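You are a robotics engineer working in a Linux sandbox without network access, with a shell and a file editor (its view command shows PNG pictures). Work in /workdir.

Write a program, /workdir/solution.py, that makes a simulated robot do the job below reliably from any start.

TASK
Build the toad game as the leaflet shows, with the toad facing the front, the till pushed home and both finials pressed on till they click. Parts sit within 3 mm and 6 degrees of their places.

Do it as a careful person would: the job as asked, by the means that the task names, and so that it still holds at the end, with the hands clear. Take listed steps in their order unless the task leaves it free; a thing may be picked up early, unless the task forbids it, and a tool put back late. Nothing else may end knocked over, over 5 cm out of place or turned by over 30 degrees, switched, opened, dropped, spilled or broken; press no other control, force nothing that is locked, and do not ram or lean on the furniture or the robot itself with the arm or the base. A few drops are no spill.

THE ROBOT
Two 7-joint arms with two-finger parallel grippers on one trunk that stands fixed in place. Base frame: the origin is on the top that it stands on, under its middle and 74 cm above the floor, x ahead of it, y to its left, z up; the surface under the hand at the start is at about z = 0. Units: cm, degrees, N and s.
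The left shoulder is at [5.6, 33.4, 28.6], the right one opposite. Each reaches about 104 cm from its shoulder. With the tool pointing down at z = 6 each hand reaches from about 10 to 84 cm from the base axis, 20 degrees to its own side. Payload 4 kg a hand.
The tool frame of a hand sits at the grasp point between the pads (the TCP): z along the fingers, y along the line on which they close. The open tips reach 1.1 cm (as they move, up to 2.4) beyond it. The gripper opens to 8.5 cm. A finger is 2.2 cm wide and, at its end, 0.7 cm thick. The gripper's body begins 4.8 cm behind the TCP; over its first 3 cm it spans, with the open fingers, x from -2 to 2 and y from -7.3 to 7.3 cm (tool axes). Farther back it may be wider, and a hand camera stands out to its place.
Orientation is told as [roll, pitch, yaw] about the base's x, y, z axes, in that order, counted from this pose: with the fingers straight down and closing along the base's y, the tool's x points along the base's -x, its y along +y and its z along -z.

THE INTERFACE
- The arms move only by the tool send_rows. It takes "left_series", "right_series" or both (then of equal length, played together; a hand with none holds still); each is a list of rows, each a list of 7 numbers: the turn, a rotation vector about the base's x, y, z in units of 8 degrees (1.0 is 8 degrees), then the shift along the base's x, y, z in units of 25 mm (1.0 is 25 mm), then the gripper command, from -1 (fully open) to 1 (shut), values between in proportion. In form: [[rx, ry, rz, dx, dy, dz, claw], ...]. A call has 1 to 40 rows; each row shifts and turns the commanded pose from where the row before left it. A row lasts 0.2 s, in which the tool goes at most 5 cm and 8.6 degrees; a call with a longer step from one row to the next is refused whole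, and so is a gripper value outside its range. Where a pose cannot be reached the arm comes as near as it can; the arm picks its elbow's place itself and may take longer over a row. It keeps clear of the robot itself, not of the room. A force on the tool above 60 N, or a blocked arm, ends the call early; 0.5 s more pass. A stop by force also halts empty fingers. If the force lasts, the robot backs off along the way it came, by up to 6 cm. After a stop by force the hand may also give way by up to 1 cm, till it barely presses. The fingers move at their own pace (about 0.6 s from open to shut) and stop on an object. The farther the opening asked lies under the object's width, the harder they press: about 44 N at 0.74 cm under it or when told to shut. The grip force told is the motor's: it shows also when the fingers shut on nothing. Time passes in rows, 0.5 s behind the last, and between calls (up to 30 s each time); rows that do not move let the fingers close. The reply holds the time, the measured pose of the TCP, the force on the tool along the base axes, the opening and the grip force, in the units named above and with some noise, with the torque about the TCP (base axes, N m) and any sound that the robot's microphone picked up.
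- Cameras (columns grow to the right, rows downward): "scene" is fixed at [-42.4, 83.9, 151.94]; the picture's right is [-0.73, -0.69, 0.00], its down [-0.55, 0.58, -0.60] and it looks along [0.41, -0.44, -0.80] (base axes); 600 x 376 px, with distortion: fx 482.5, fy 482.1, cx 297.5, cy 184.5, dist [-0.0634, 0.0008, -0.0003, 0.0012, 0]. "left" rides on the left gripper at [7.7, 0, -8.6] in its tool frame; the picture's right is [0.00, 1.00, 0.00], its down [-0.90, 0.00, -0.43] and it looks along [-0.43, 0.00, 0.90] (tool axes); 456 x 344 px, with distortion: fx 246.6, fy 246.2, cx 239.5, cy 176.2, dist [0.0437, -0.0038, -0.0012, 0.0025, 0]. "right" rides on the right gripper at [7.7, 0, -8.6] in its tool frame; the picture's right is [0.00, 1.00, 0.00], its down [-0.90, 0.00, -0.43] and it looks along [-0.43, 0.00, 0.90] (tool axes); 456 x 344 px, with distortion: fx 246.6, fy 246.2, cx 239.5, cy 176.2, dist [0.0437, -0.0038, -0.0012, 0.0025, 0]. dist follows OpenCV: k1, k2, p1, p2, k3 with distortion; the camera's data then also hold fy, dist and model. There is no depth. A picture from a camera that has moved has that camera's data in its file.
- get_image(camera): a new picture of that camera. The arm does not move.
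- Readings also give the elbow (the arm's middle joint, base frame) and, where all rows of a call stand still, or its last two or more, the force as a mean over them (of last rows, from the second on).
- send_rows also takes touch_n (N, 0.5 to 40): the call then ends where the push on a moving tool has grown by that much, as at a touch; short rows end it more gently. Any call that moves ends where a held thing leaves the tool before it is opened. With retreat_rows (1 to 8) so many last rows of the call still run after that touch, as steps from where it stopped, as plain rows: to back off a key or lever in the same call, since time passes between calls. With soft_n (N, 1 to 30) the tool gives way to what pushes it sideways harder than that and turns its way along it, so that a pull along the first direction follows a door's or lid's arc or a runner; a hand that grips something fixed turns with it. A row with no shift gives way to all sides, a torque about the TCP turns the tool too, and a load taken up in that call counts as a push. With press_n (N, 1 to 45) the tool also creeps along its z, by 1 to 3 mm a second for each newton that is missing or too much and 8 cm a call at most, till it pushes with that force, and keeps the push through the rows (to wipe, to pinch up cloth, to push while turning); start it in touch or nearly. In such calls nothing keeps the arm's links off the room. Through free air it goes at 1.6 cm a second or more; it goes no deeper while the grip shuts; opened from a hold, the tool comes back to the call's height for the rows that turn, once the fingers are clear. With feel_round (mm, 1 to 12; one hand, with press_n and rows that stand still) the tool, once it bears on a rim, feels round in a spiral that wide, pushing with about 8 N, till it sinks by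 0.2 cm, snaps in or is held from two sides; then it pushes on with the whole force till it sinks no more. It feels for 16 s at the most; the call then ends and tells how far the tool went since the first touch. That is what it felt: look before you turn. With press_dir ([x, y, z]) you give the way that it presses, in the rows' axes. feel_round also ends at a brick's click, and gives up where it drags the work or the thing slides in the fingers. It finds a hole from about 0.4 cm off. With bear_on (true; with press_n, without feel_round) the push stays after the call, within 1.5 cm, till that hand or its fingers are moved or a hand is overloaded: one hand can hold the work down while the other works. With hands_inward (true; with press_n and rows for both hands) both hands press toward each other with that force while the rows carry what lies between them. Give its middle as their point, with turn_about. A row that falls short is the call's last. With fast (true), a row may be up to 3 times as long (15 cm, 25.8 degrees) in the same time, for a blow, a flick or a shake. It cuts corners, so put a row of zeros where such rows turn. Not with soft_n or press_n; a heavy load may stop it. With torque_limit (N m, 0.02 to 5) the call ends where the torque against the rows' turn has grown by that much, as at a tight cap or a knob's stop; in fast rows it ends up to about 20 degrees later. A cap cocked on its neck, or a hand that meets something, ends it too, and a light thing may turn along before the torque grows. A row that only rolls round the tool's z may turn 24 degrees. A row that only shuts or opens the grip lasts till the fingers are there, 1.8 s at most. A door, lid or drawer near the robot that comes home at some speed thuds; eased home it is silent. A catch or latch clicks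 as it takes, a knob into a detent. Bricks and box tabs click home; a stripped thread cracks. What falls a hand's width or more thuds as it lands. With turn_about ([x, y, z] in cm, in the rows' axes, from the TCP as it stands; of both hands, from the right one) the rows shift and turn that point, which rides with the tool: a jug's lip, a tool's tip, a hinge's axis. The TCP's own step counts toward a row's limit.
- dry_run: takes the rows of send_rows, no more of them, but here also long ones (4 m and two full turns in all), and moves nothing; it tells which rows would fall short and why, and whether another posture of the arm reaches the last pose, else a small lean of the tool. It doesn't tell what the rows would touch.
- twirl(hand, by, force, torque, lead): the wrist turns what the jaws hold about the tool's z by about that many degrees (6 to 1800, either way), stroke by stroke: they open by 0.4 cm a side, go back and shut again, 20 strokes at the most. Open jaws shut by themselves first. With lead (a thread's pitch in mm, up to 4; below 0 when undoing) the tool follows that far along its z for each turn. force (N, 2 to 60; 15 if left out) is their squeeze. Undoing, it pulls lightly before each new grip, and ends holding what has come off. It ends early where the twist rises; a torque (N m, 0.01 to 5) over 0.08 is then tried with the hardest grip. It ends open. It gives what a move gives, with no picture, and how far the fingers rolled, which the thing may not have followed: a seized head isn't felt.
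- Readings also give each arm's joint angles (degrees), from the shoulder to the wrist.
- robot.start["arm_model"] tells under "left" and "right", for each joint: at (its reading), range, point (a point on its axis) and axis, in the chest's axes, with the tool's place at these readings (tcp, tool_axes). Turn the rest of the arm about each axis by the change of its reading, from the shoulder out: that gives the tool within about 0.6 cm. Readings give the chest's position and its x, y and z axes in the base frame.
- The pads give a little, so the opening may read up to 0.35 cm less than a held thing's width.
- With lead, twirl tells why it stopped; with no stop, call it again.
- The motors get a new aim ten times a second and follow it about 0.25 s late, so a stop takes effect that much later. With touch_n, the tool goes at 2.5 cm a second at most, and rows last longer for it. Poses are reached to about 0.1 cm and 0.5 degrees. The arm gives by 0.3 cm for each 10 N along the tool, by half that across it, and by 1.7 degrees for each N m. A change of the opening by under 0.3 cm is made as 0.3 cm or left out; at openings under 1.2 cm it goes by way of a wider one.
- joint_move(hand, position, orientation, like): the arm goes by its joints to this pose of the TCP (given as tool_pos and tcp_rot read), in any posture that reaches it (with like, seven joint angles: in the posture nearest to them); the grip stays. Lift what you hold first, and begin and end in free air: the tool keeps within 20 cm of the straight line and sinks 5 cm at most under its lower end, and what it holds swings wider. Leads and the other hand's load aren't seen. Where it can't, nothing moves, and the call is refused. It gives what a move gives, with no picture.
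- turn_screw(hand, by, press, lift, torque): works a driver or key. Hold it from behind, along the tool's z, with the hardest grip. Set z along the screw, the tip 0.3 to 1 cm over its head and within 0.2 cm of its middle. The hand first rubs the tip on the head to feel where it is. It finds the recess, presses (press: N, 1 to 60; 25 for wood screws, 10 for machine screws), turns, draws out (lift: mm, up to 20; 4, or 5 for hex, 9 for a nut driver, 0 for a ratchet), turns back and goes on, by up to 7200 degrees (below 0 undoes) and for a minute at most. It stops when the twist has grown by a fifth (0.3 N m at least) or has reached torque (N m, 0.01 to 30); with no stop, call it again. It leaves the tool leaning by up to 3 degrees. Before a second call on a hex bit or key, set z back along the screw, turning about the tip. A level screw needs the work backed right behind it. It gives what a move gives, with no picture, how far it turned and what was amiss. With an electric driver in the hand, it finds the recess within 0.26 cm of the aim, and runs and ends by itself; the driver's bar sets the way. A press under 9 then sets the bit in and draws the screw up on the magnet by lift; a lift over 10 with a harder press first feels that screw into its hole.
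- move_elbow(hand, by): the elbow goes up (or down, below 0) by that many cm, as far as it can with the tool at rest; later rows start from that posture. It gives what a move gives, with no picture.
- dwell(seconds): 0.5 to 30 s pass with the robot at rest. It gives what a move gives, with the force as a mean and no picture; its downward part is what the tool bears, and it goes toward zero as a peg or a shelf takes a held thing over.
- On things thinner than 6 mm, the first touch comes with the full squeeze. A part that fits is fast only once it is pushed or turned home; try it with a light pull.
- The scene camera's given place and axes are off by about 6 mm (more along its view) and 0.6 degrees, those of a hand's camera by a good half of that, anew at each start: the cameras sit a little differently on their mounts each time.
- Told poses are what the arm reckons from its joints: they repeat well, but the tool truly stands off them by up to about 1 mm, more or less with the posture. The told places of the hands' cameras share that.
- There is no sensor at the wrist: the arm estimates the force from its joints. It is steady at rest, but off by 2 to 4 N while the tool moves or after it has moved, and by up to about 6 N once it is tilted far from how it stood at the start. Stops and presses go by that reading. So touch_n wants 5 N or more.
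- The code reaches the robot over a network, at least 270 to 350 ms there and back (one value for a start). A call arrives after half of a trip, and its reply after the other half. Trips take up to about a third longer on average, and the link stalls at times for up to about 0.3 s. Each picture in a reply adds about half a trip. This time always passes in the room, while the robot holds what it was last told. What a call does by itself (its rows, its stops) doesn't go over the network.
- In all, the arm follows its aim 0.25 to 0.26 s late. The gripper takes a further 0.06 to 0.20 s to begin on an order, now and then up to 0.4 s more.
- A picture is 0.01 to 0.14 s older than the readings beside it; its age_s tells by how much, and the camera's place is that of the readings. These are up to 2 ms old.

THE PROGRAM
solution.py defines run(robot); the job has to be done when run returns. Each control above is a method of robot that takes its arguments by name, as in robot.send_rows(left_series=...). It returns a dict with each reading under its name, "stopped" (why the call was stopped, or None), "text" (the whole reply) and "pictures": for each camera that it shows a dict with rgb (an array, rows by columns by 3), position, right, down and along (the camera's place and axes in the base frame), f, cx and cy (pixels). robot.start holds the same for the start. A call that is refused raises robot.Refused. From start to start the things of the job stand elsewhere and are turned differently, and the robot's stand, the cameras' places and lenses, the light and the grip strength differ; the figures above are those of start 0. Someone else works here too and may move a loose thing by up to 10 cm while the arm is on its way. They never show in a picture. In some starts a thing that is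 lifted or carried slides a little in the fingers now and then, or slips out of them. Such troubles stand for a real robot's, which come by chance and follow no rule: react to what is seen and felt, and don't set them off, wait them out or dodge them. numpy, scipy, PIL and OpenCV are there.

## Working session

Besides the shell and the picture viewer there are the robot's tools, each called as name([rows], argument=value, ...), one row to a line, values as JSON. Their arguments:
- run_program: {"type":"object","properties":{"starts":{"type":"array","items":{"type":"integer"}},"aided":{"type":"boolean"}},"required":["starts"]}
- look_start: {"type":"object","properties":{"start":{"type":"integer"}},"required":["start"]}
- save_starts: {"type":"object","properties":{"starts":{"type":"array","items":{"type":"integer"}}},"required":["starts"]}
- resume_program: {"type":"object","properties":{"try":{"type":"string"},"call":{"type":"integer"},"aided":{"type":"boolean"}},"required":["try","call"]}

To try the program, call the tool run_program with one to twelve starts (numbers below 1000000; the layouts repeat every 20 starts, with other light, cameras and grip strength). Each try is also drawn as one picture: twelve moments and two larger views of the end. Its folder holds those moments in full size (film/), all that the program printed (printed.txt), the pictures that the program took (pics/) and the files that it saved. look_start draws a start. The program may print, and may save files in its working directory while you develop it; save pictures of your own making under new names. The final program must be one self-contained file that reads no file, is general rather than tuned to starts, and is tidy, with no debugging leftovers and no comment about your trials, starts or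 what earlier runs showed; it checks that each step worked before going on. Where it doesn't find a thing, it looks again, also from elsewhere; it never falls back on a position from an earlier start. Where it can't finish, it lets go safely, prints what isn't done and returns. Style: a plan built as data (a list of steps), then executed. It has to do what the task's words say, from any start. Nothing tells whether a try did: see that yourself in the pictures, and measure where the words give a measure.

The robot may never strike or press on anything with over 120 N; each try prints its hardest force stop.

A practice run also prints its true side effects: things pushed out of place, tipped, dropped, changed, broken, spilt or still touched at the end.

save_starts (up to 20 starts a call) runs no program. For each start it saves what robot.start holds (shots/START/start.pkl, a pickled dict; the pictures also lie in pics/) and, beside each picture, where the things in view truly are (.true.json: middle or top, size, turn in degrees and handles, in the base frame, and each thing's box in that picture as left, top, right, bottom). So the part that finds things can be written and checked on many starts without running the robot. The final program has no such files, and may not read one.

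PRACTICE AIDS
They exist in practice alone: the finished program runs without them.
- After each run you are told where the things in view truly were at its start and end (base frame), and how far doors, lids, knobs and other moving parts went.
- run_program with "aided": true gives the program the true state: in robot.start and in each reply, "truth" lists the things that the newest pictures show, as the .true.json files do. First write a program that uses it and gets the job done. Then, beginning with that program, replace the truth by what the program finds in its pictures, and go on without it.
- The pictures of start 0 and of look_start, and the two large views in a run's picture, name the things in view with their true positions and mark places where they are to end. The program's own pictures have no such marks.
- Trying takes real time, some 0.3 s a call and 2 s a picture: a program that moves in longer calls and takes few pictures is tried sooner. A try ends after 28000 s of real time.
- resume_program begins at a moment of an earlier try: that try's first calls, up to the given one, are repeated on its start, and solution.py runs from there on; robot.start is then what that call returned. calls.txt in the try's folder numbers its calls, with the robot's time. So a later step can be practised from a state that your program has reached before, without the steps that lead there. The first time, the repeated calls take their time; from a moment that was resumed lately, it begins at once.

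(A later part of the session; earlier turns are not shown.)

View /workdir/tmp/rev_144.png

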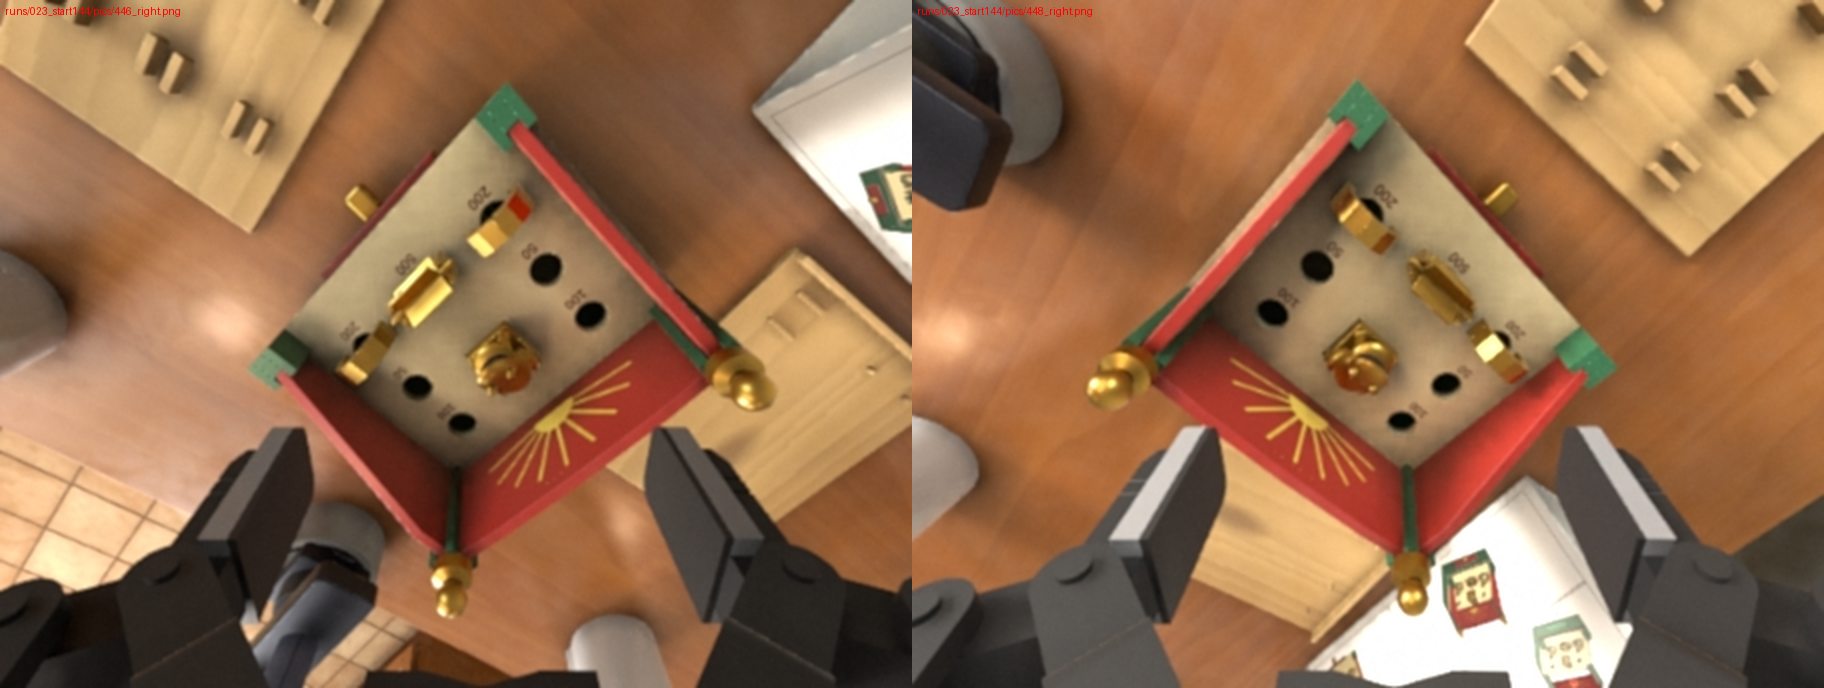

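View /workdir/runs/023_start144/film.png

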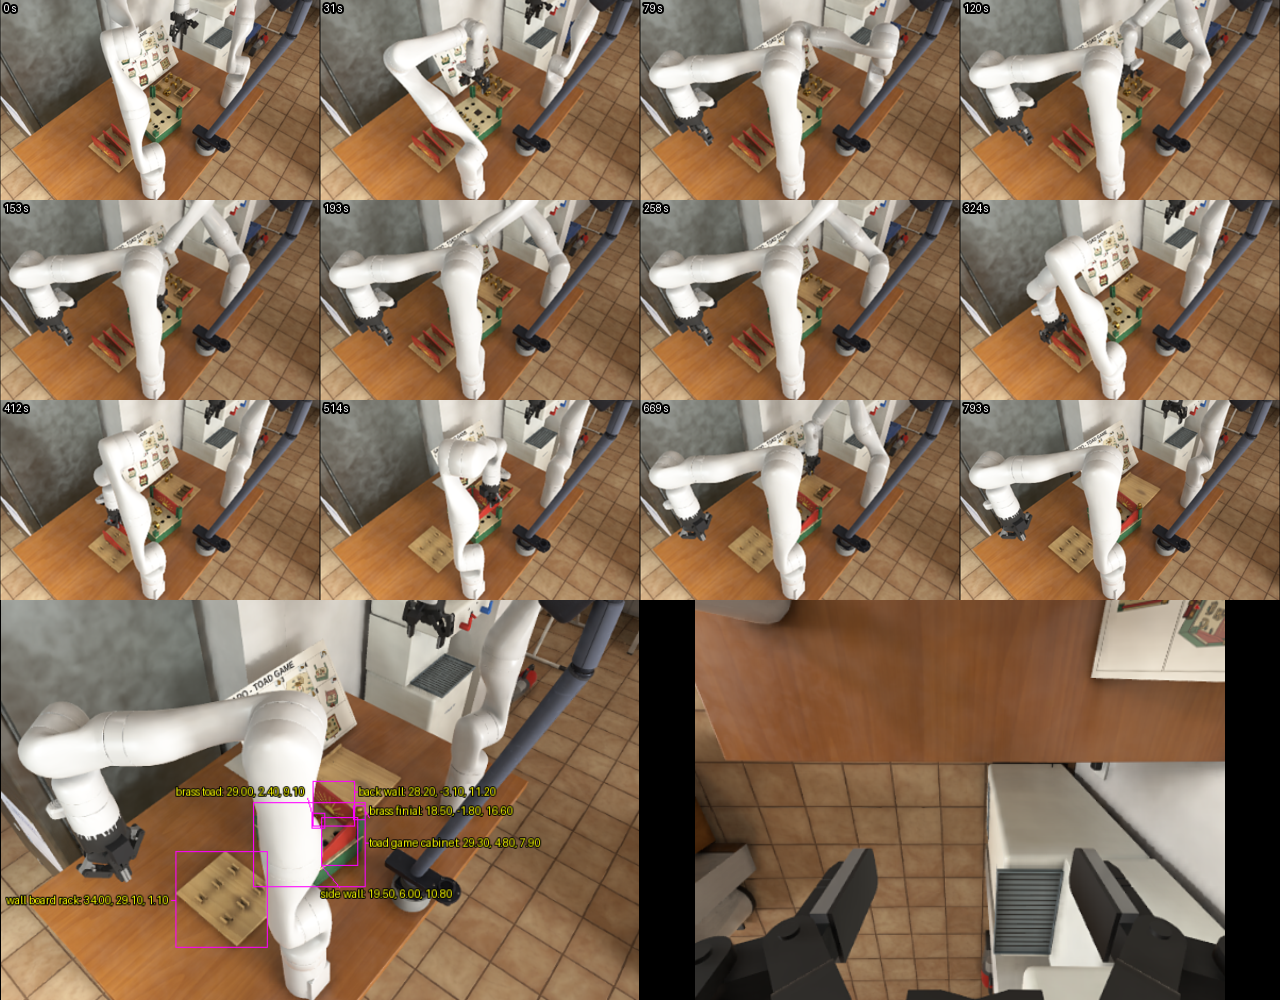

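View /workdir/tmp/rev_145.png

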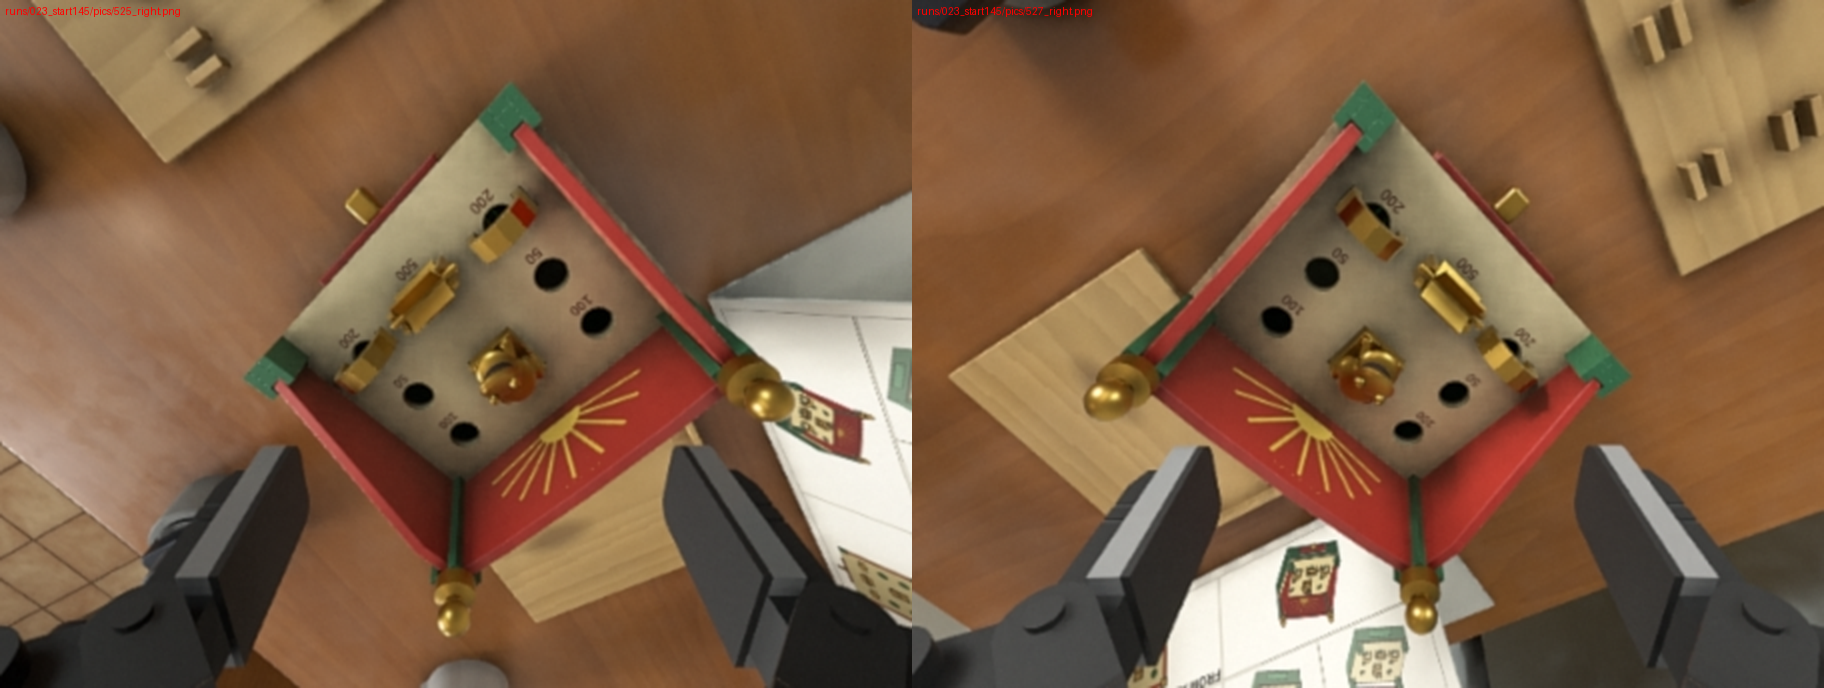

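View /workdir/tmp/rev_146.png

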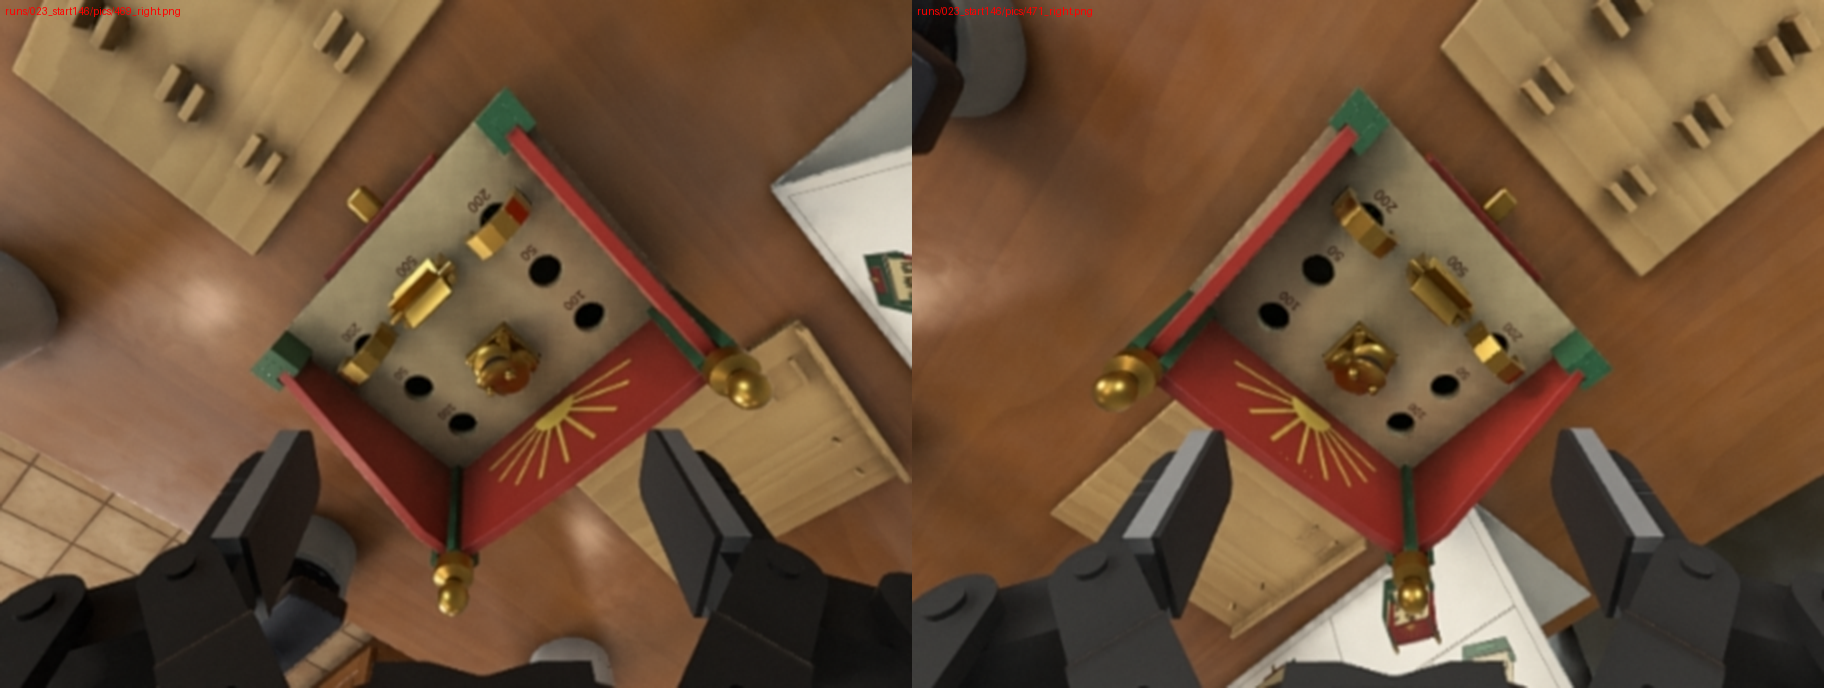

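View /workdir/tmp/rev_147.png

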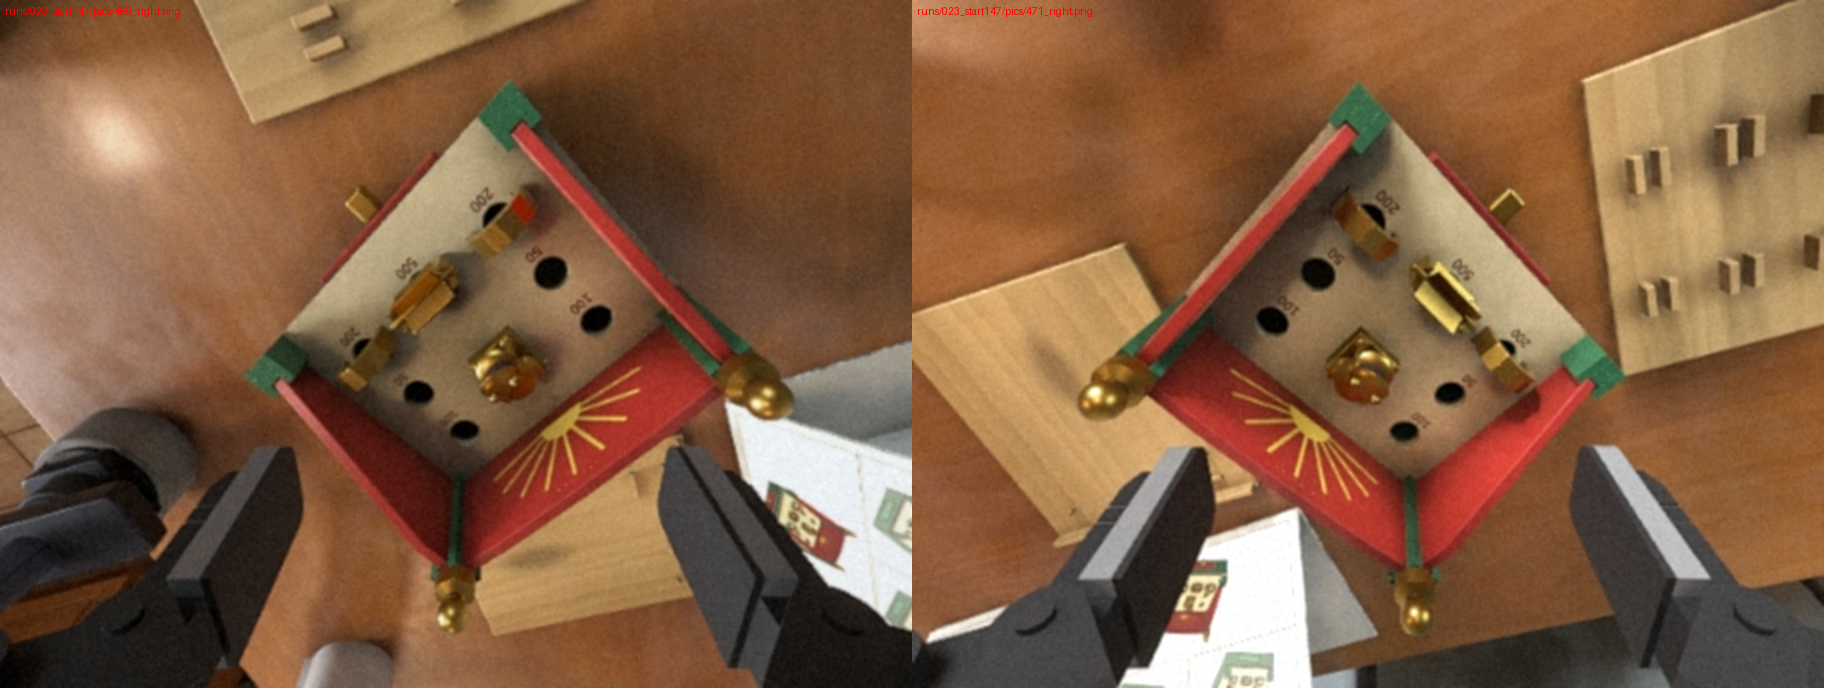

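View /workdir/tmp/rev_150.png

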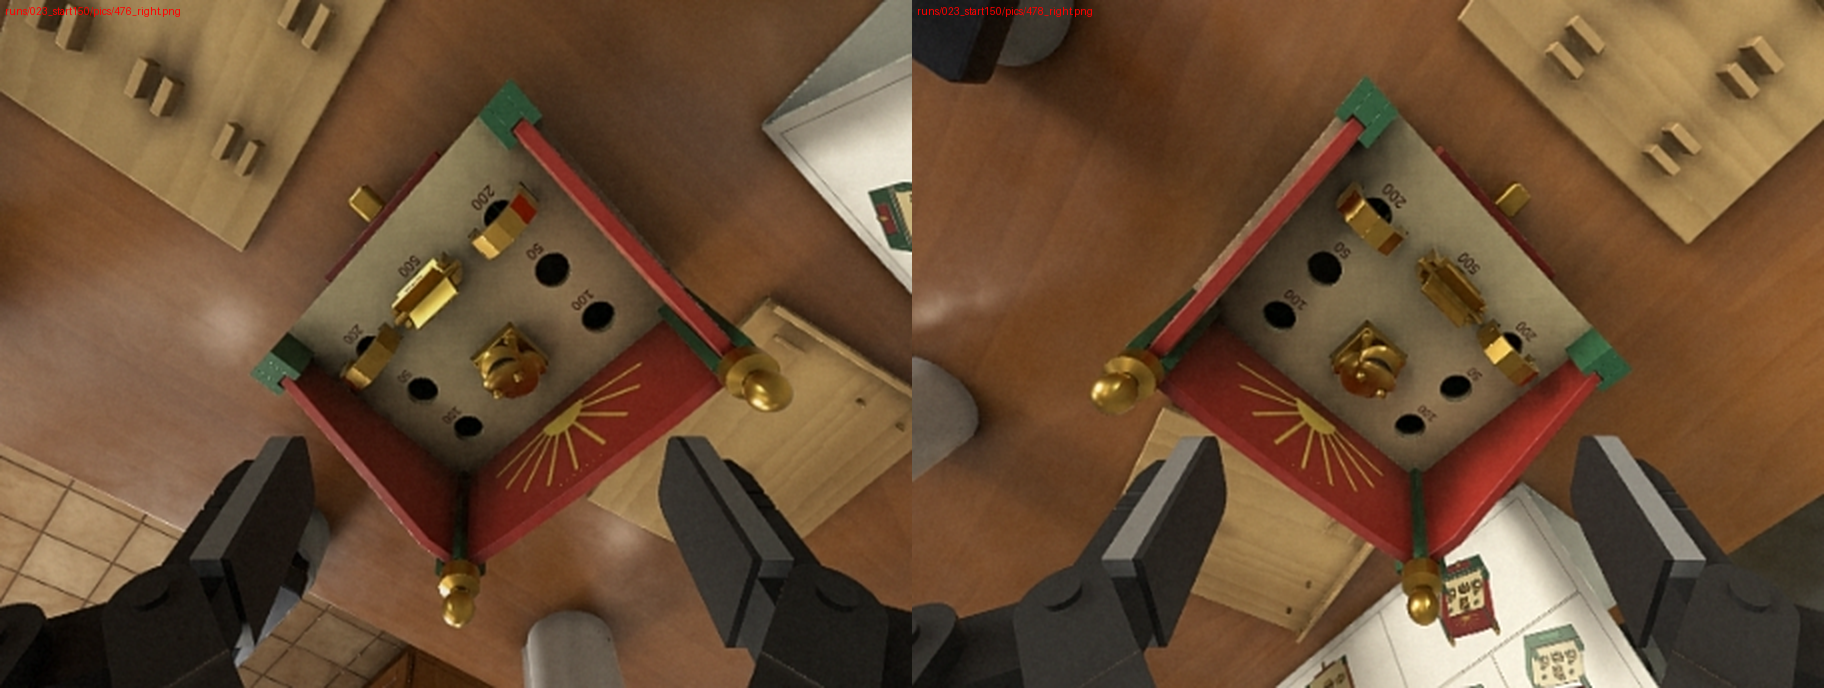

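```bash
cd /workdir; for s in 140 141 142 143 144 145 146 147 148 149 150 151; do echo "== $s: $(grep -ci click runs/023_start$s/calls.txt)"; done; head -5 runs/023_start144/calls.txt | cut -c1-300; tail -30 runs/023_start144/calls.txt | cut -c1-260
```

```text
== 140: 0
== 141: 0
== 142: 0
== 143: 0
== 144: 0
== 145: 0
== 146: 0
== 147: 0
== 148: 0
== 149: 0
== 150: 0
== 151: 0
1 6.6 s joint_move
2 7.7 s send_rows
3 8.0 s get_image
4 11.1 s send_rows
5 11.4 s get_image
374 734.7 s send_rows
375 736.0 s send_rows
376 736.3 s get_image
377 739.0 s send_rows
378 739.3 s get_image
379 743.1 s send_rows
380 744.8 s send_rows
381 746.5 s send_rows
382 748.0 s send_rows
383 749.9 s send_rows
384 750.2 s get_image
385 754.2 s send_rows
386 754.6 s get_image
387 756.1 s send_rows
388 757.5 s send_rows
389 759.2 s send_rows
390 761.2 s send_rows
391 762.9 s send_rows
392 763.2 s get_image
393 765.0 s send_rows
394 770.1 s send_rows
395 773.4 s send_rows
396 774.6 s send_rows
397 775.7 s send_rows
398 777.9 s send_rows
399 782.7 s send_rows
400 783.0 s get_image
401 786.7 s send_rows
402 787.1 s get_image
403 793.0 s send_rows
```

run_program(starts=[152,153,154,155,156,157,158,159,166,169,171,178], aided=false)

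```text
start 152: the program ran to its end; ended at 1136 s after 540 calls; force stops 0; side effects: none; picture: runs/024_start152/film.png
truly, at the start (base frame, cm): toad game cabinet middle [21.8, -0.2, 7.9], turned -92.0 degrees; back wall middle [29.0, 29.5, 5.0], turned 0.0 degrees; side wall middle [29.0, 24.0, 4.6], turned 0.0 degrees; side wall middle [29.0, 18.5, 4.6], turned 0.0 degrees; brass toad middle [31.9, -21.4, 3.5], turned -96.0 degrees; brass mill middle [38.2, -22.0, 1.9], turned -96.0 degrees; brass bridge middle [31.8, -28.6, 2.7], turned -6.0 degrees; brass bridge middle [31.2, -33.8, 2.7], turned -6.0 degrees; score till middle [23.2, -26.5, 2.3], turned -96.0 degrees; brass finial middle [37.3, -27.0, 1.9], turned 132.0 degrees; brass finial middle [38.9, -32.1, 1.9], turned -11.0 degrees; toad game leaflet middle [56.4, -31.3, 13.3], turned -92.0 degrees; brass parts board middle [29.7, -27.2, 1.0], turned -96.0 degrees
truly, at the end (base frame, cm): toad game cabinet middle [24.8, -0.3, 7.9], turned -91.0 degrees; back wall middle [32.7, -0.4, 11.2], turned 89.0 degrees; side wall middle [24.5, -10.1, 10.8], turned -1.0 degrees; side wall middle [25.0, 9.6, 10.8], turned -1.0 degrees; brass toad middle [27.2, -0.3, 9.1], turned -91.0 degrees; brass mill middle [20.2, -0.2, 8.8], turned -91.0 degrees; brass bridge middle [20.7, 5.8, 8.3], turned 89.0 degrees; brass bridge middle [20.4, -6.1, 8.3], turned 89.0 degrees; score till middle [17.6, 0.0, 2.9], turned -91.0 degrees; brass finial middle [33.0, 9.4, 16.6], turned -160.0 degrees; brass finial middle [32.5, -10.4, 16.6], turned -24.0 degrees; toad game leaflet middle [56.9, -31.2, 13.3], turned -93.0 degrees; brass parts board middle [29.7, -27.2, 1.0], turned -96.0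 degrees; wall board rack middle [29.0, 23.9, 1.1], turned -90.0 degrees
The toad game is built.

start 153: the program ran to its end; ended at 816 s after 410 calls; force stops 0; side effects: none; picture: runs/024_start153/film.png
truly, at the start (base frame, cm): toad game cabinet middle [34.5, 4.3, 7.9], turned 33.0 degrees; back wall middle [34.0, 34.5, 5.0], turned 0.0 degrees; side wall middle [34.0, 29.0, 4.6], turned 0.0 degrees; side wall middle [34.0, 23.5, 4.6], turned 0.0 degrees; brass toad middle [37.9, -16.1, 3.5], turned -90.0 degrees; brass mill middle [44.3, -16.1, 1.9], turned -90.0 degrees; brass bridge middle [38.5, -23.3, 2.7], turned 0.0 degrees; brass bridge middle [38.5, -28.5, 2.7], turned 0.0 degrees; score till middle [27.9, -22.2, 2.3], turned -62.0 degrees; brass finial middle [44.8, -24.6, 2.4], turned -90.0 degrees; brass finial middle [44.8, -29.1, 2.4], turned -90.0 degrees; brass parts board middle [36.3, -22.1, 1.0], turned -90.0 degrees; wall board rack middle [34.0, 29.0, 1.1], turned -90.0 degrees; toad game leaflet middle [60.8, -26.3, 13.3], turned -90.0 degrees
truly, at the end (base frame, cm): toad game cabinet middle [34.5, 4.3, 7.9], turned 33.0 degrees; back wall middle [30.3, 10.9, 11.2], turned 33.0 degrees; side wall middle [26.2, -1.0, 10.8], turned 123.0 degrees; side wall middle [42.9, 9.7, 10.8], turned 123.0 degrees; brass toad middle [33.3, 6.3, 9.1], turned 33.0 degrees; brass mill middle [37.0, 0.5, 8.8], turned -147.0 degrees; brass bridge middle [31.8, -2.5, 8.3], turned -147.0 degrees; brass bridge middle [41.9, 4.0, 8.3], turned 33.0 degrees; score till middle [38.6, -1.8, 2.9], turned 33.0 degrees; brass finial middle [21.9, 5.6, 16.6], turned -168.0 degrees; brass finial middle [38.6, 16.3, 16.6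], turned -164.0 degrees; wall board rack middle [34.0, 28.9, 1.1], turned -90.0 degrees
The toad game is built.

start 154: the program ran to its end; ended at 843 s after 430 calls; force stops 0; side effects: none; picture: runs/024_start154/film.png
truly, at the start (base frame, cm): toad game cabinet middle [30.7, -1.0, 7.9], turned -167.0 degrees; back wall middle [29.0, 29.5, 5.0], turned 0.0 degrees; side wall middle [29.0, 24.0, 4.6], turned 0.0 degrees; side wall middle [29.0, 18.5, 4.6], turned 0.0 degrees; brass toad middle [31.9, -21.1, 3.5], turned -88.0 degrees; brass mill middle [38.3, -20.9, 1.9], turned -88.0 degrees; brass bridge middle [32.7, -28.3, 2.7], turned 2.0 degrees; brass bridge middle [32.9, -33.5, 2.7], turned 2.0 degrees; score till middle [24.0, -27.3, 2.3], turned -88.0 degrees; brass finial middle [39.1, -29.4, 2.4], turned -88.0 degrees; brass finial middle [39.2, -33.9, 2.4], turned -88.0 degrees; toad game leaflet middle [55.6, -27.2, 13.3], turned -91.0 degrees; brass parts board middle [30.5, -27.1, 1.0], turned -88.0 degrees; wall board rack middle [29.0, 24.0, 1.1], turned -90.0 degrees
truly, at the end (base frame, cm): toad game cabinet middle [30.7, -1.0, 7.9], turned -167.0 degrees; back wall middle [32.6, -8.7, 11.2], turned 13.0 degrees; side wall middle [21.1, -3.4, 10.8], turned -77.0 degrees; side wall middle [40.4, 1.2, 10.8], turned -77.0 degrees; brass toad middle [31.3, -3.4, 9.1], turned -166.0 degrees; brass mill middle [29.7, 3.4, 8.8], turned -165.0 degrees; brass bridge middle [35.6, 4.5, 8.3], turned 14.0 degrees; brass bridge middle [23.9, 1.6, 8.3], turned 14.0 degrees; brass finial middle [42.2, -6.4, 16.6], turned 91.0 degrees; brass finial middle [22.9, -11.0, 16.6], turned -81.0 degrees; toad game leaflet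 middle [55.6, -27.2, 13.3], turned -91.0 degrees; brass parts board middle [30.5, -27.1, 1.0], turned -88.0 degrees; wall board rack middle [29.0, 24.1, 1.1], turned -90.0 degrees
The toad game is built.

start 155: the program ran to its end; ended at 960 s after 487 calls; force stops 0; side effects: none; picture: runs/024_start155/film.png
truly, at the start (base frame, cm): toad game cabinet middle [32.2, 4.3, 7.9], turned -21.0 degrees; back wall middle [34.0, 34.5, 5.0], turned 0.0 degrees; side wall middle [34.0, 29.0, 4.6], turned 0.0 degrees; side wall middle [34.0, 23.5, 4.6], turned 0.0 degrees; brass toad middle [36.9, -17.3, 3.5], turned -90.0 degrees; brass mill middle [43.3, -17.3, 1.9], turned -90.0 degrees; brass bridge middle [37.4, -24.5, 2.7], turned 0.0 degrees; brass bridge middle [37.4, -29.7, 2.7], turned 0.0 degrees; score till middle [27.0, -24.3, 2.3], turned 10.0 degrees; brass finial middle [43.7, -25.9, 2.4], turned -90.0 degrees; brass finial middle [44.9, -32.0, 2.1], turned -80.0 degrees; brass parts board middle [35.2, -23.3, 1.0], turned -90.0 degrees; toad game leaflet middle [60.2, -27.4, 13.3], turned -96.0 degrees; wall board rack middle [34.0, 29.0, 1.1], turned -90.0 degrees
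truly, at the end (base frame, cm): toad game cabinet middle [32.2, 4.3, 7.9], turned -21.0 degrees; back wall middle [35.1, 11.8, 11.2], turned -21.0 degrees; side wall middle [41.5, 0.9, 10.8], turned 69.0 degrees; side wall middle [23.0, 7.9, 10.8], turned 69.0 degrees; brass toad middle [33.1, 6.6, 9.1], turned -21.0 degrees; brass mill middle [30.6, 0.0, 8.8], turned -20.0 degrees; brass bridge middle [25.1, 2.5, 8.3], turned 159.0 degrees; brass bridge middle [36.4, -1.7, 8.3], turned -21.0 degrees; score till middle [29.7, -2.5, 2.9], turned -21.0 degrees; brass finial middle [25.8, 15.2, 16.6], turned -145.0 degrees; brass finial middle [44.3, 8.2, 16.6], turned 148.0 degrees; wall board rack middle [34.0, 29.0, 1.1], turned -90.0 degrees; toad game leaflet middle [60.2, -27.4, 13.3], turned -96.0 degrees; brass parts board middle [35.2, -23.3, 1.0], turned -90.0 degrees
The toad game is built.

start 156: the program ran to its end; ended at 816 s after 418 calls; force stops 0; side effects: none; picture: runs/024_start156/film.png
truly, at the start (base frame, cm): toad game cabinet middle [28.8, 2.0, 7.9], turned 180.0 degrees; back wall middle [34.0, 34.5, 5.0], turned 0.0 degrees; side wall middle [34.0, 29.0, 4.6], turned 0.0 degrees; side wall middle [34.0, 23.5, 4.6], turned 0.0 degrees; brass toad middle [36.1, -15.8, 3.5], turned -92.0 degrees; brass mill middle [42.5, -16.0, 1.9], turned -92.0 degrees; brass bridge middle [37.6, -21.1, 2.7], turned -109.0 degrees; brass bridge middle [36.2, -28.2, 2.7], turned -2.0 degrees; score till middle [25.6, -21.7, 2.3], turned -58.0 degrees; brass finial middle [42.6, -24.5, 2.4], turned -92.0 degrees; brass finial middle [42.4, -29.0, 2.4], turned -92.0 degrees; toad game leaflet middle [60.5, -29.9, 13.3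], turned -88.0 degrees; brass parts board middle [34.2, -21.7, 1.0], turned -92.0 degrees
truly, at the end (base frame, cm): toad game cabinet middle [28.8, 2.0, 7.9], turned 180.0 degrees; back wall middle [28.7, -5.9, 11.2], turned 180.0 degrees; side wall middle [18.9, 2.0, 10.8], turned -90.0 degrees; side wall middle [38.7, 1.9, 10.8], turned -90.0 degrees; brass toad middle [28.9, -0.4, 9.1], turned 180.0 degrees; brass mill middle [28.8, 6.6, 8.8], turned 1.0 degrees; brass bridge middle [34.8, 6.2, 8.3], turned 0.0 degrees; brass bridge middle [22.8, 6.2, 8.3], turned 180.0 degrees; brass finial middle [18.9, -5.9, 16.6], turned -108.0 degrees; brass finial middle [38.7, -6.0, 16.6], turned -154.0 degrees; wall board rack middle [34.0, 28.9, 1.1], turned -90.0 degrees; toad game leaflet middle [60.5, -29.9, 13.3], turned -88.0 degrees
The toad game is built.

start 157: the program ran to its end; ended at 729 s after 248 calls; force stops 0; side effects: none; picture: runs/024_start157/film.png
truly, at the start (base frame, cm): toad game cabinet middle [30.8, -1.7, 7.9], turned -95.0 degrees; back wall middle [34.0, 29.5, 5.0], turned 0.0 degrees; side wall middle [34.0, 24.0, 4.6], turned 0.0 degrees; side wall middle [34.0, 18.5, 4.6], turned 0.0 degrees; brass toad middle [36.1, -21.0, 3.5], turned -90.0 degrees; brass mill middle [42.5, -21.0, 1.9], turned -90.0 degrees; brass bridge middle [38.2, -27.3, 2.7], turned -6.0 degrees; brass bridge middle [36.7, -33.4, 2.7], turned 0.0 degrees; score till middle [28.0, -27.0, 2.3], turned -90.0 degrees; brass finial middle [43.0, -29.5, 2.4], turned -90.0 degrees; brass finial middle [43.0, -34.0, 2.4], turned -90.0 degrees; toad game leaflet middle [58.8, -36.6, 13.3], turned -91.0 degrees; brass parts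 board middle [34.5, -27.0, 1.0], turned -90.0 degrees; wall board rack middle [34.0, 24.0, 1.1], turned -90.0 degrees
truly, at the end (base frame, cm): toad game cabinet middle [30.8, -1.7, 7.9], turned -95.0 degrees; back wall middle [34.0, 29.5, 5.0], turned 0.0 degrees; side wall middle [34.0, 24.0, 4.6], turned 0.0 degrees; side wall middle [34.0, 18.5, 4.6], turned 0.0 degrees; brass toad middle [33.2, -1.9, 9.1], turned -95.0 degrees; brass mill middle [26.2, -1.3, 8.8], turned 85.0 degrees; brass bridge middle [23.9, -14.3, 1.9], turned 30.0 degrees; score till middle [28.0, -27.0, 2.3], turned -90.0 degrees; brass finial middle [43.0, -29.5, 2.4], turned -90.0 degrees; brass finial middle [43.0, -34.0, 2.4], turned -90.0 degrees; toad game leaflet middle [58.8, -36.6, 13.3], turned -91.0 degrees; brass parts board middle [34.5, -27.0, 1.0], turned -90.0 degrees; wall board rack middle [34.0, 24.0, 1.1], turned -90.0 degrees
right bridge: the bridge slipped out of the fingers
right bridge: the part can't be reached
right bridge: the part can't be reached
right bridge: the part can't be reached
right bridge: the part can't be reached
right bridge: the part can't be reached
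right bridge: the part can't be reached
right bridge: the part can't be reached
right bridge: the part can't be reached
right bridge: the part can't be reached
right bridge: the part can't be reached
right bridge: the part can't be reached
right bridge: the part can't be reached
right bridge: the part can't be reached
Giving up: no progress with the right bridge. Not done: right bridge, back wall, left wall, right wall, left finial, right finial, till.

start 158: the program ran to its end; ended at 756 s after 403 calls; force stops 0; side effects: none; picture: runs/024_start158/film.png
truly, at the start (base frame, cm): toad game cabinet middle [34.3, 14.5, 7.9], turned -96.0 degrees; back wall middle [34.0, 44.5, 5.0], turned 0.0 degrees; side wall middle [34.0, 39.0, 4.6], turned 0.0 degrees; side wall middle [34.0, 33.5, 4.6], turned 0.0 degrees; brass toad middle [37.5, -7.0, 3.5], turned -93.0 degrees; brass mill middle [43.9, -7.3, 1.9], turned -93.0 degrees; brass bridge middle [36.9, -13.5, 2.7], turned 79.0 degrees; brass bridge middle [37.5, -19.5, 2.7], turned -3.0 degrees; score till middle [29.1, -12.7, 2.3], turned -93.0 degrees; brass finial middle [44.0, -15.9, 2.4], turned -93.0 degrees; brass finial middle [43.8, -20.3, 2.4], turned -93.0 degrees; toad game leaflet middle [61.0, -18.5, 13.3], turned -92.0 degrees; brass parts board middle [35.6, -13.0, 1.0], turned -93.0 degrees; wall board rack middle [34.0, 39.0, 1.1], turned -90.0 degrees
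truly, at the end (base frame, cm): toad game cabinet middle [34.3, 14.5, 7.9], turned -96.0 degrees; back wall middle [42.1, 13.8, 11.2], turned 85.0 degrees; side wall middle [33.3, 4.7, 10.8], turned -6.0 degrees; side wall middle [35.3, 24.3, 10.8], turned -6.0 degrees; brass toad middle [36.7, 14.3, 9.1], turned -96.0 degrees; brass mill middle [29.7, 14.9, 8.8], turned -96.0 degrees; brass bridge middle [30.7, 21.0, 8.3], turned 84.0 degrees; brass bridge middle [29.5, 9.0, 8.3], turned -96.0 degrees; score till middle [27.0, 15.2, 2.9], turned -96.0 degrees; brass finial middle [43.1, 23.6, 16.6], turned 41.0 degrees; brass finial middle [41.1, 3.9, 16.6], turned -166.0 degrees; wall board rack middle [34.0, 39.0, 1.1], turned -90.0 degrees
The toad game is built.

start 159: the program ran to its end; ended at 960 s after 468 calls; force stops 0; side effects: none; picture: runs/024_start159/film.png
truly, at the start (base frame, cm): toad game cabinet middle [25.5, -5.5, 7.9], turned -116.0 degrees; back wall middle [34.0, 24.5, 5.0], turned 0.0 degrees; side wall middle [34.0, 19.0, 4.6], turned 0.0 degrees; side wall middle [34.0, 13.5, 4.6], turned 0.0 degrees; brass toad middle [37.0, -26.2, 3.5], turned -92.0 degrees; brass mill middle [43.4, -26.5, 1.9], turned -92.0 degrees; brass bridge middle [37.3, -33.4, 2.7], turned -2.0 degrees; brass bridge middle [37.4, -36.8, 2.7], turned -7.0 degrees; score till middle [28.7, -31.9, 2.3], turned -92.0 degrees; brass finial middle [42.8, -32.9, 1.9], turned -84.0 degrees; brass finial middle [43.0, -50.0, 1.1], turned -60.0 degrees; toad game leaflet middle [60.0, -31.6, 13.3], turned -90.0 degrees; brass parts board middle [35.2, -32.1, 1.0], turned -92.0 degrees; wall board rack middle [34.0, 19.0, 1.1],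 turned -90.0 degrees
truly, at the end (base frame, cm): toad game cabinet middle [25.6, -5.6, 7.9], turned -116.0 degrees; back wall middle [32.6, -9.0, 11.2], turned 64.0 degrees; side wall middle [21.2, -14.5, 10.8], turned -27.0 degrees; side wall middle [29.9, 3.3, 10.8], turned -26.0 degrees; brass toad middle [27.8, -6.6, 9.1], turned -116.0 degrees; brass mill middle [21.4, -3.5, 8.8], turned -115.0 degrees; brass bridge middle [24.4, 1.6, 8.3], turned 64.0 degrees; brass bridge middle [19.1, -9.1, 8.3], turned 64.0 degrees; score till middle [19.0, -2.4, 2.9], turned -116.0 degrees; brass finial middle [28.3, -17.9, 16.6], turned -38.0 degrees; brass finial middle [37.0, -0.2, 16.6], turned -147.0 degrees; brass parts board middle [35.2, -32.1, 1.0], turned -92.0 degrees; toad game leaflet middle [60.0, -31.6, 13.3], turned -90.0 degrees
The toad game is built.

start 166: the program ran to its end; ended at 896 s after 455 calls; force stops 0; side effects: none; picture: runs/024_start166/film.png
truly, at the start (base frame, cm): toad game cabinet middle [32.1, 9.0, 7.9], turned 178.0 degrees; back wall middle [34.0, 34.5, 5.0], turned 0.0 degrees; side wall middle [34.0, 29.0, 4.6], turned 0.0 degrees; side wall middle [34.0, 23.5, 4.6], turned 0.0 degrees; brass toad middle [37.7, -16.8, 3.5], turned -95.0 degrees; brass mill middle [44.1, -17.4, 1.9], turned -95.0 degrees; brass bridge middle [37.7, -24.0, 2.7], turned -5.0 degrees; brass bridge middle [36.9, -27.0, 2.7], turned -175.0 degrees; score till middle [29.1, -22.0, 2.3], turned -95.0 degrees; brass finial middle [43.8, -25.9, 2.4], turned -95.0 degrees; brass finial middle [43.4, -30.4, 2.4], turned -95.0 degrees; toad game leaflet middle [61.3, -24.8, 13.3], turned -91.0 degrees; brass parts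 board middle [35.6, -22.6, 1.0], turned -95.0 degrees; wall board rack middle [34.0, 29.0, 1.1], turned -90.0 degrees
truly, at the end (base frame, cm): toad game cabinet middle [31.9, 5.9, 7.9], turned 178.0 degrees; back wall middle [31.8, -1.9, 11.2], turned -2.0 degrees; side wall middle [22.1, 6.3, 10.8], turned -92.0 degrees; side wall middle [41.7, 5.7, 10.8], turned -92.0 degrees; brass toad middle [31.9, 3.6, 9.1], turned 178.0 degrees; brass mill middle [32.1, 10.6, 8.8], turned -2.0 degrees; brass bridge middle [38.0, 10.0, 8.3], turned -2.0 degrees; brass bridge middle [26.1, 10.4, 8.3], turned 178.0 degrees; brass finial middle [21.8, -1.7, 16.6], turned -13.0 degrees; wall board rack middle [34.0, 28.8, 1.1], turned -90.0 degrees
left bridge: a part isn't where it was seen
The toad game is built.

start 169: the program ran to its end; ended at 1270 s after 606 calls; force stops 0; side effects: none; picture: runs/024_start169/film.png
truly, at the start (base frame, cm): toad game cabinet middle [31.9, 0.4, 7.9], turned 5.0 degrees; back wall middle [29.0, 34.5, 5.0], turned 0.0 degrees; side wall middle [29.0, 29.0, 4.6], turned 0.0 degrees; side wall middle [29.0, 23.5, 4.6], turned 0.0 degrees; brass toad middle [31.1, -16.0, 3.5], turned -90.0 degrees; brass mill middle [37.5, -16.0, 1.9], turned -90.0 degrees; brass bridge middle [33.4, -23.2, 2.7], turned 108.0 degrees; brass bridge middle [31.7, -28.4, 2.7], turned 0.0 degrees; score till middle [23.0, -22.0, 2.3], turned -90.0 degrees; brass finial middle [37.5, -26.5, 1.9], turned -159.0 degrees; brass finial middle [37.7, -30.6, 2.0], turned 55.0 degrees; toad game leaflet middle [56.3, -22.2, 13.3], turned -89.0 degrees; brass parts board middle [29.5, -22.0, 1.0], turned -90.0 degrees; wall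 board rack middle [29.0, 29.0, 1.1], turned -90.0 degrees
truly, at the end (base frame, cm): toad game cabinet middle [31.9, 0.4, 7.9], turned 5.0 degrees; back wall middle [31.3, 8.3, 11.2], turned 5.0 degrees; side wall middle [41.8, 1.3, 10.8], turned 95.0 degrees; side wall middle [22.0, -0.3, 10.8], turned 95.0 degrees; brass toad middle [31.7, 2.9, 9.1], turned 5.0 degrees; brass mill middle [32.3, -4.1, 8.8], turned -175.0 degrees; brass bridge middle [26.2, -4.2, 8.3], turned 5.0 degrees; brass bridge middle [38.3, -3.2, 8.3], turned 5.0 degrees; score till middle [32.5, -6.9, 2.9], turned 5.0 degrees; brass finial middle [41.1, 9.1, 16.6], turned -34.0 degrees; brass finial middle [21.4, 7.5, 16.6], turned -18.0 degrees; wall board rack middle [29.0, 28.9, 1.1], turned -90.0 degrees
right wall: the side wall slipped out of the fingers
right finial: the finial slipped out of the fingers
right finial: the finial slipped out of the fingers
The toad game is built.

start 171: the program ran to its end; ended at 820 s after 426 calls; force stops 0; side effects: none; picture: runs/024_start171/film.png
truly, at the start (base frame, cm): toad game cabinet middle [36.5, -0.8, 7.9], turned 95.0 degrees; back wall middle [34.0, 29.5, 5.0], turned 0.0 degrees; side wall middle [34.0, 24.0, 4.6], turned 0.0 degrees; side wall middle [34.0, 18.5, 4.6], turned 0.0 degrees; brass toad middle [37.4, -20.7, 3.5], turned -91.0 degrees; brass mill middle [43.8, -20.7, 1.9], turned -91.0 degrees; brass bridge middle [37.9, -27.9, 2.7], turned -1.0 degrees; brass bridge middle [37.8, -33.1, 2.7], turned -1.0 degrees; score till middle [29.2, -26.6, 2.3], turned -91.0 degrees; brass finial middle [44.2, -29.3, 2.4], turned -91.0 degrees; brass finial middle [44.1, -33.8, 2.4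], turned -91.0 degrees; toad game leaflet middle [61.1, -26.3, 13.3], turned -90.0 degrees; brass parts board middle [35.7, -26.7, 1.0], turned -91.0 degrees; wall board rack middle [34.0, 24.0, 1.1], turned -90.0 degrees
truly, at the end (base frame, cm): toad game cabinet middle [36.5, -0.8, 7.9], turned 95.0 degrees; back wall middle [28.7, -1.5, 11.2], turned 96.0 degrees; side wall middle [35.5, 9.0, 10.8], turned -175.0 degrees; side wall middle [37.4, -10.6, 10.8], turned -174.0 degrees; brass toad middle [34.2, -1.0, 9.1], turned 96.0 degrees; brass mill middle [41.1, -0.3, 8.8], turned 97.0 degrees; brass bridge middle [41.3, -6.3, 8.3], turned -84.0 degrees; brass bridge middle [40.1, 5.6, 8.3], turned -84.0 degrees; brass finial middle [29.6, -11.4, 16.6], turned 40.0 degrees; brass finial middle [27.7, 8.3, 16.6], turned 5.0 degrees; brass parts board middle [35.7, -26.7, 1.0], turned -91.0 degrees; wall board rack middle [34.0, 24.2, 1.1], turned -91.0 degrees
right wall: the side wall slipped out of the fingers
The toad game is built.

start 178: the program ran to its end; ended at 891 s after 461 calls; force stops 0; side effects: none; picture: runs/024_start178/film.png
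truly, at the start (base frame, cm): toad game cabinet middle [34.3, 14.5, 7.9], turned -96.0 degrees; back wall middle [34.0, 44.5, 5.0], turned 0.0 degrees; side wall middle [34.0, 39.0, 4.6], turned 0.0 degrees; side wall middle [34.0, 33.5, 4.6], turned 0.0 degrees; brass toad middle [37.5, -7.0, 3.5], turned -93.0 degrees; brass mill middle [43.9, -7.3, 1.9], turned -93.0 degrees; brass bridge middle [36.9, -13.5, 2.7], turned 79.0 degrees; brass bridge middle [37.5, -19.4, 2.7], turned -3.0 degrees; score till middle [29.1, -12.7, 2.3], turned -93.0 degrees; brass finial middle [44.0, -15.8, 2.4], turned -93.0 degrees; brass finial middle [43.8, -20.3, 2.4], turned -93.0 degrees; toad game leaflet middle [61.0, -18.5, 13.3], turned -92.0 degrees; brass parts board middle [35.6, -13.0, 1.0], turned -93.0 degrees; wall board rack middle [34.0, 39.0, 1.1], turned -90.0 degrees
truly, at the end (base frame, cm): toad game cabinet middle [34.3, 14.5, 7.9], turned -96.0 degrees; back wall middle [42.1, 13.6, 11.2], turned -96.0 degrees; side wall middle [33.3, 4.6, 10.8], turned -6.0 degrees; side wall middle [35.4, 24.3, 10.8], turned -6.0 degrees; brass toad middle [36.6, 14.3, 9.1], turned -96.0 degrees; brass mill middle [29.7, 15.0, 8.8], turned -95.0 degrees; brass bridge middle [30.7, 20.8, 8.3], turned 84.0 degrees; brass bridge middle [29.5, 9.0, 8.3], turned 84.0 degrees; score till middle [27.0, 15.2, 2.9], turned -96.0 degrees; brass finial middle [41.2, 3.9, 16.6], turned -25.0 degrees; brass finial middle [43.2, 23.6, 16.6], turned 167.0 degrees; wall board rack middle [34.1, 38.8, 1.1], turned -91.0 degrees
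back wall: the back wall slipped out of the fingers
The toad game is built.
```

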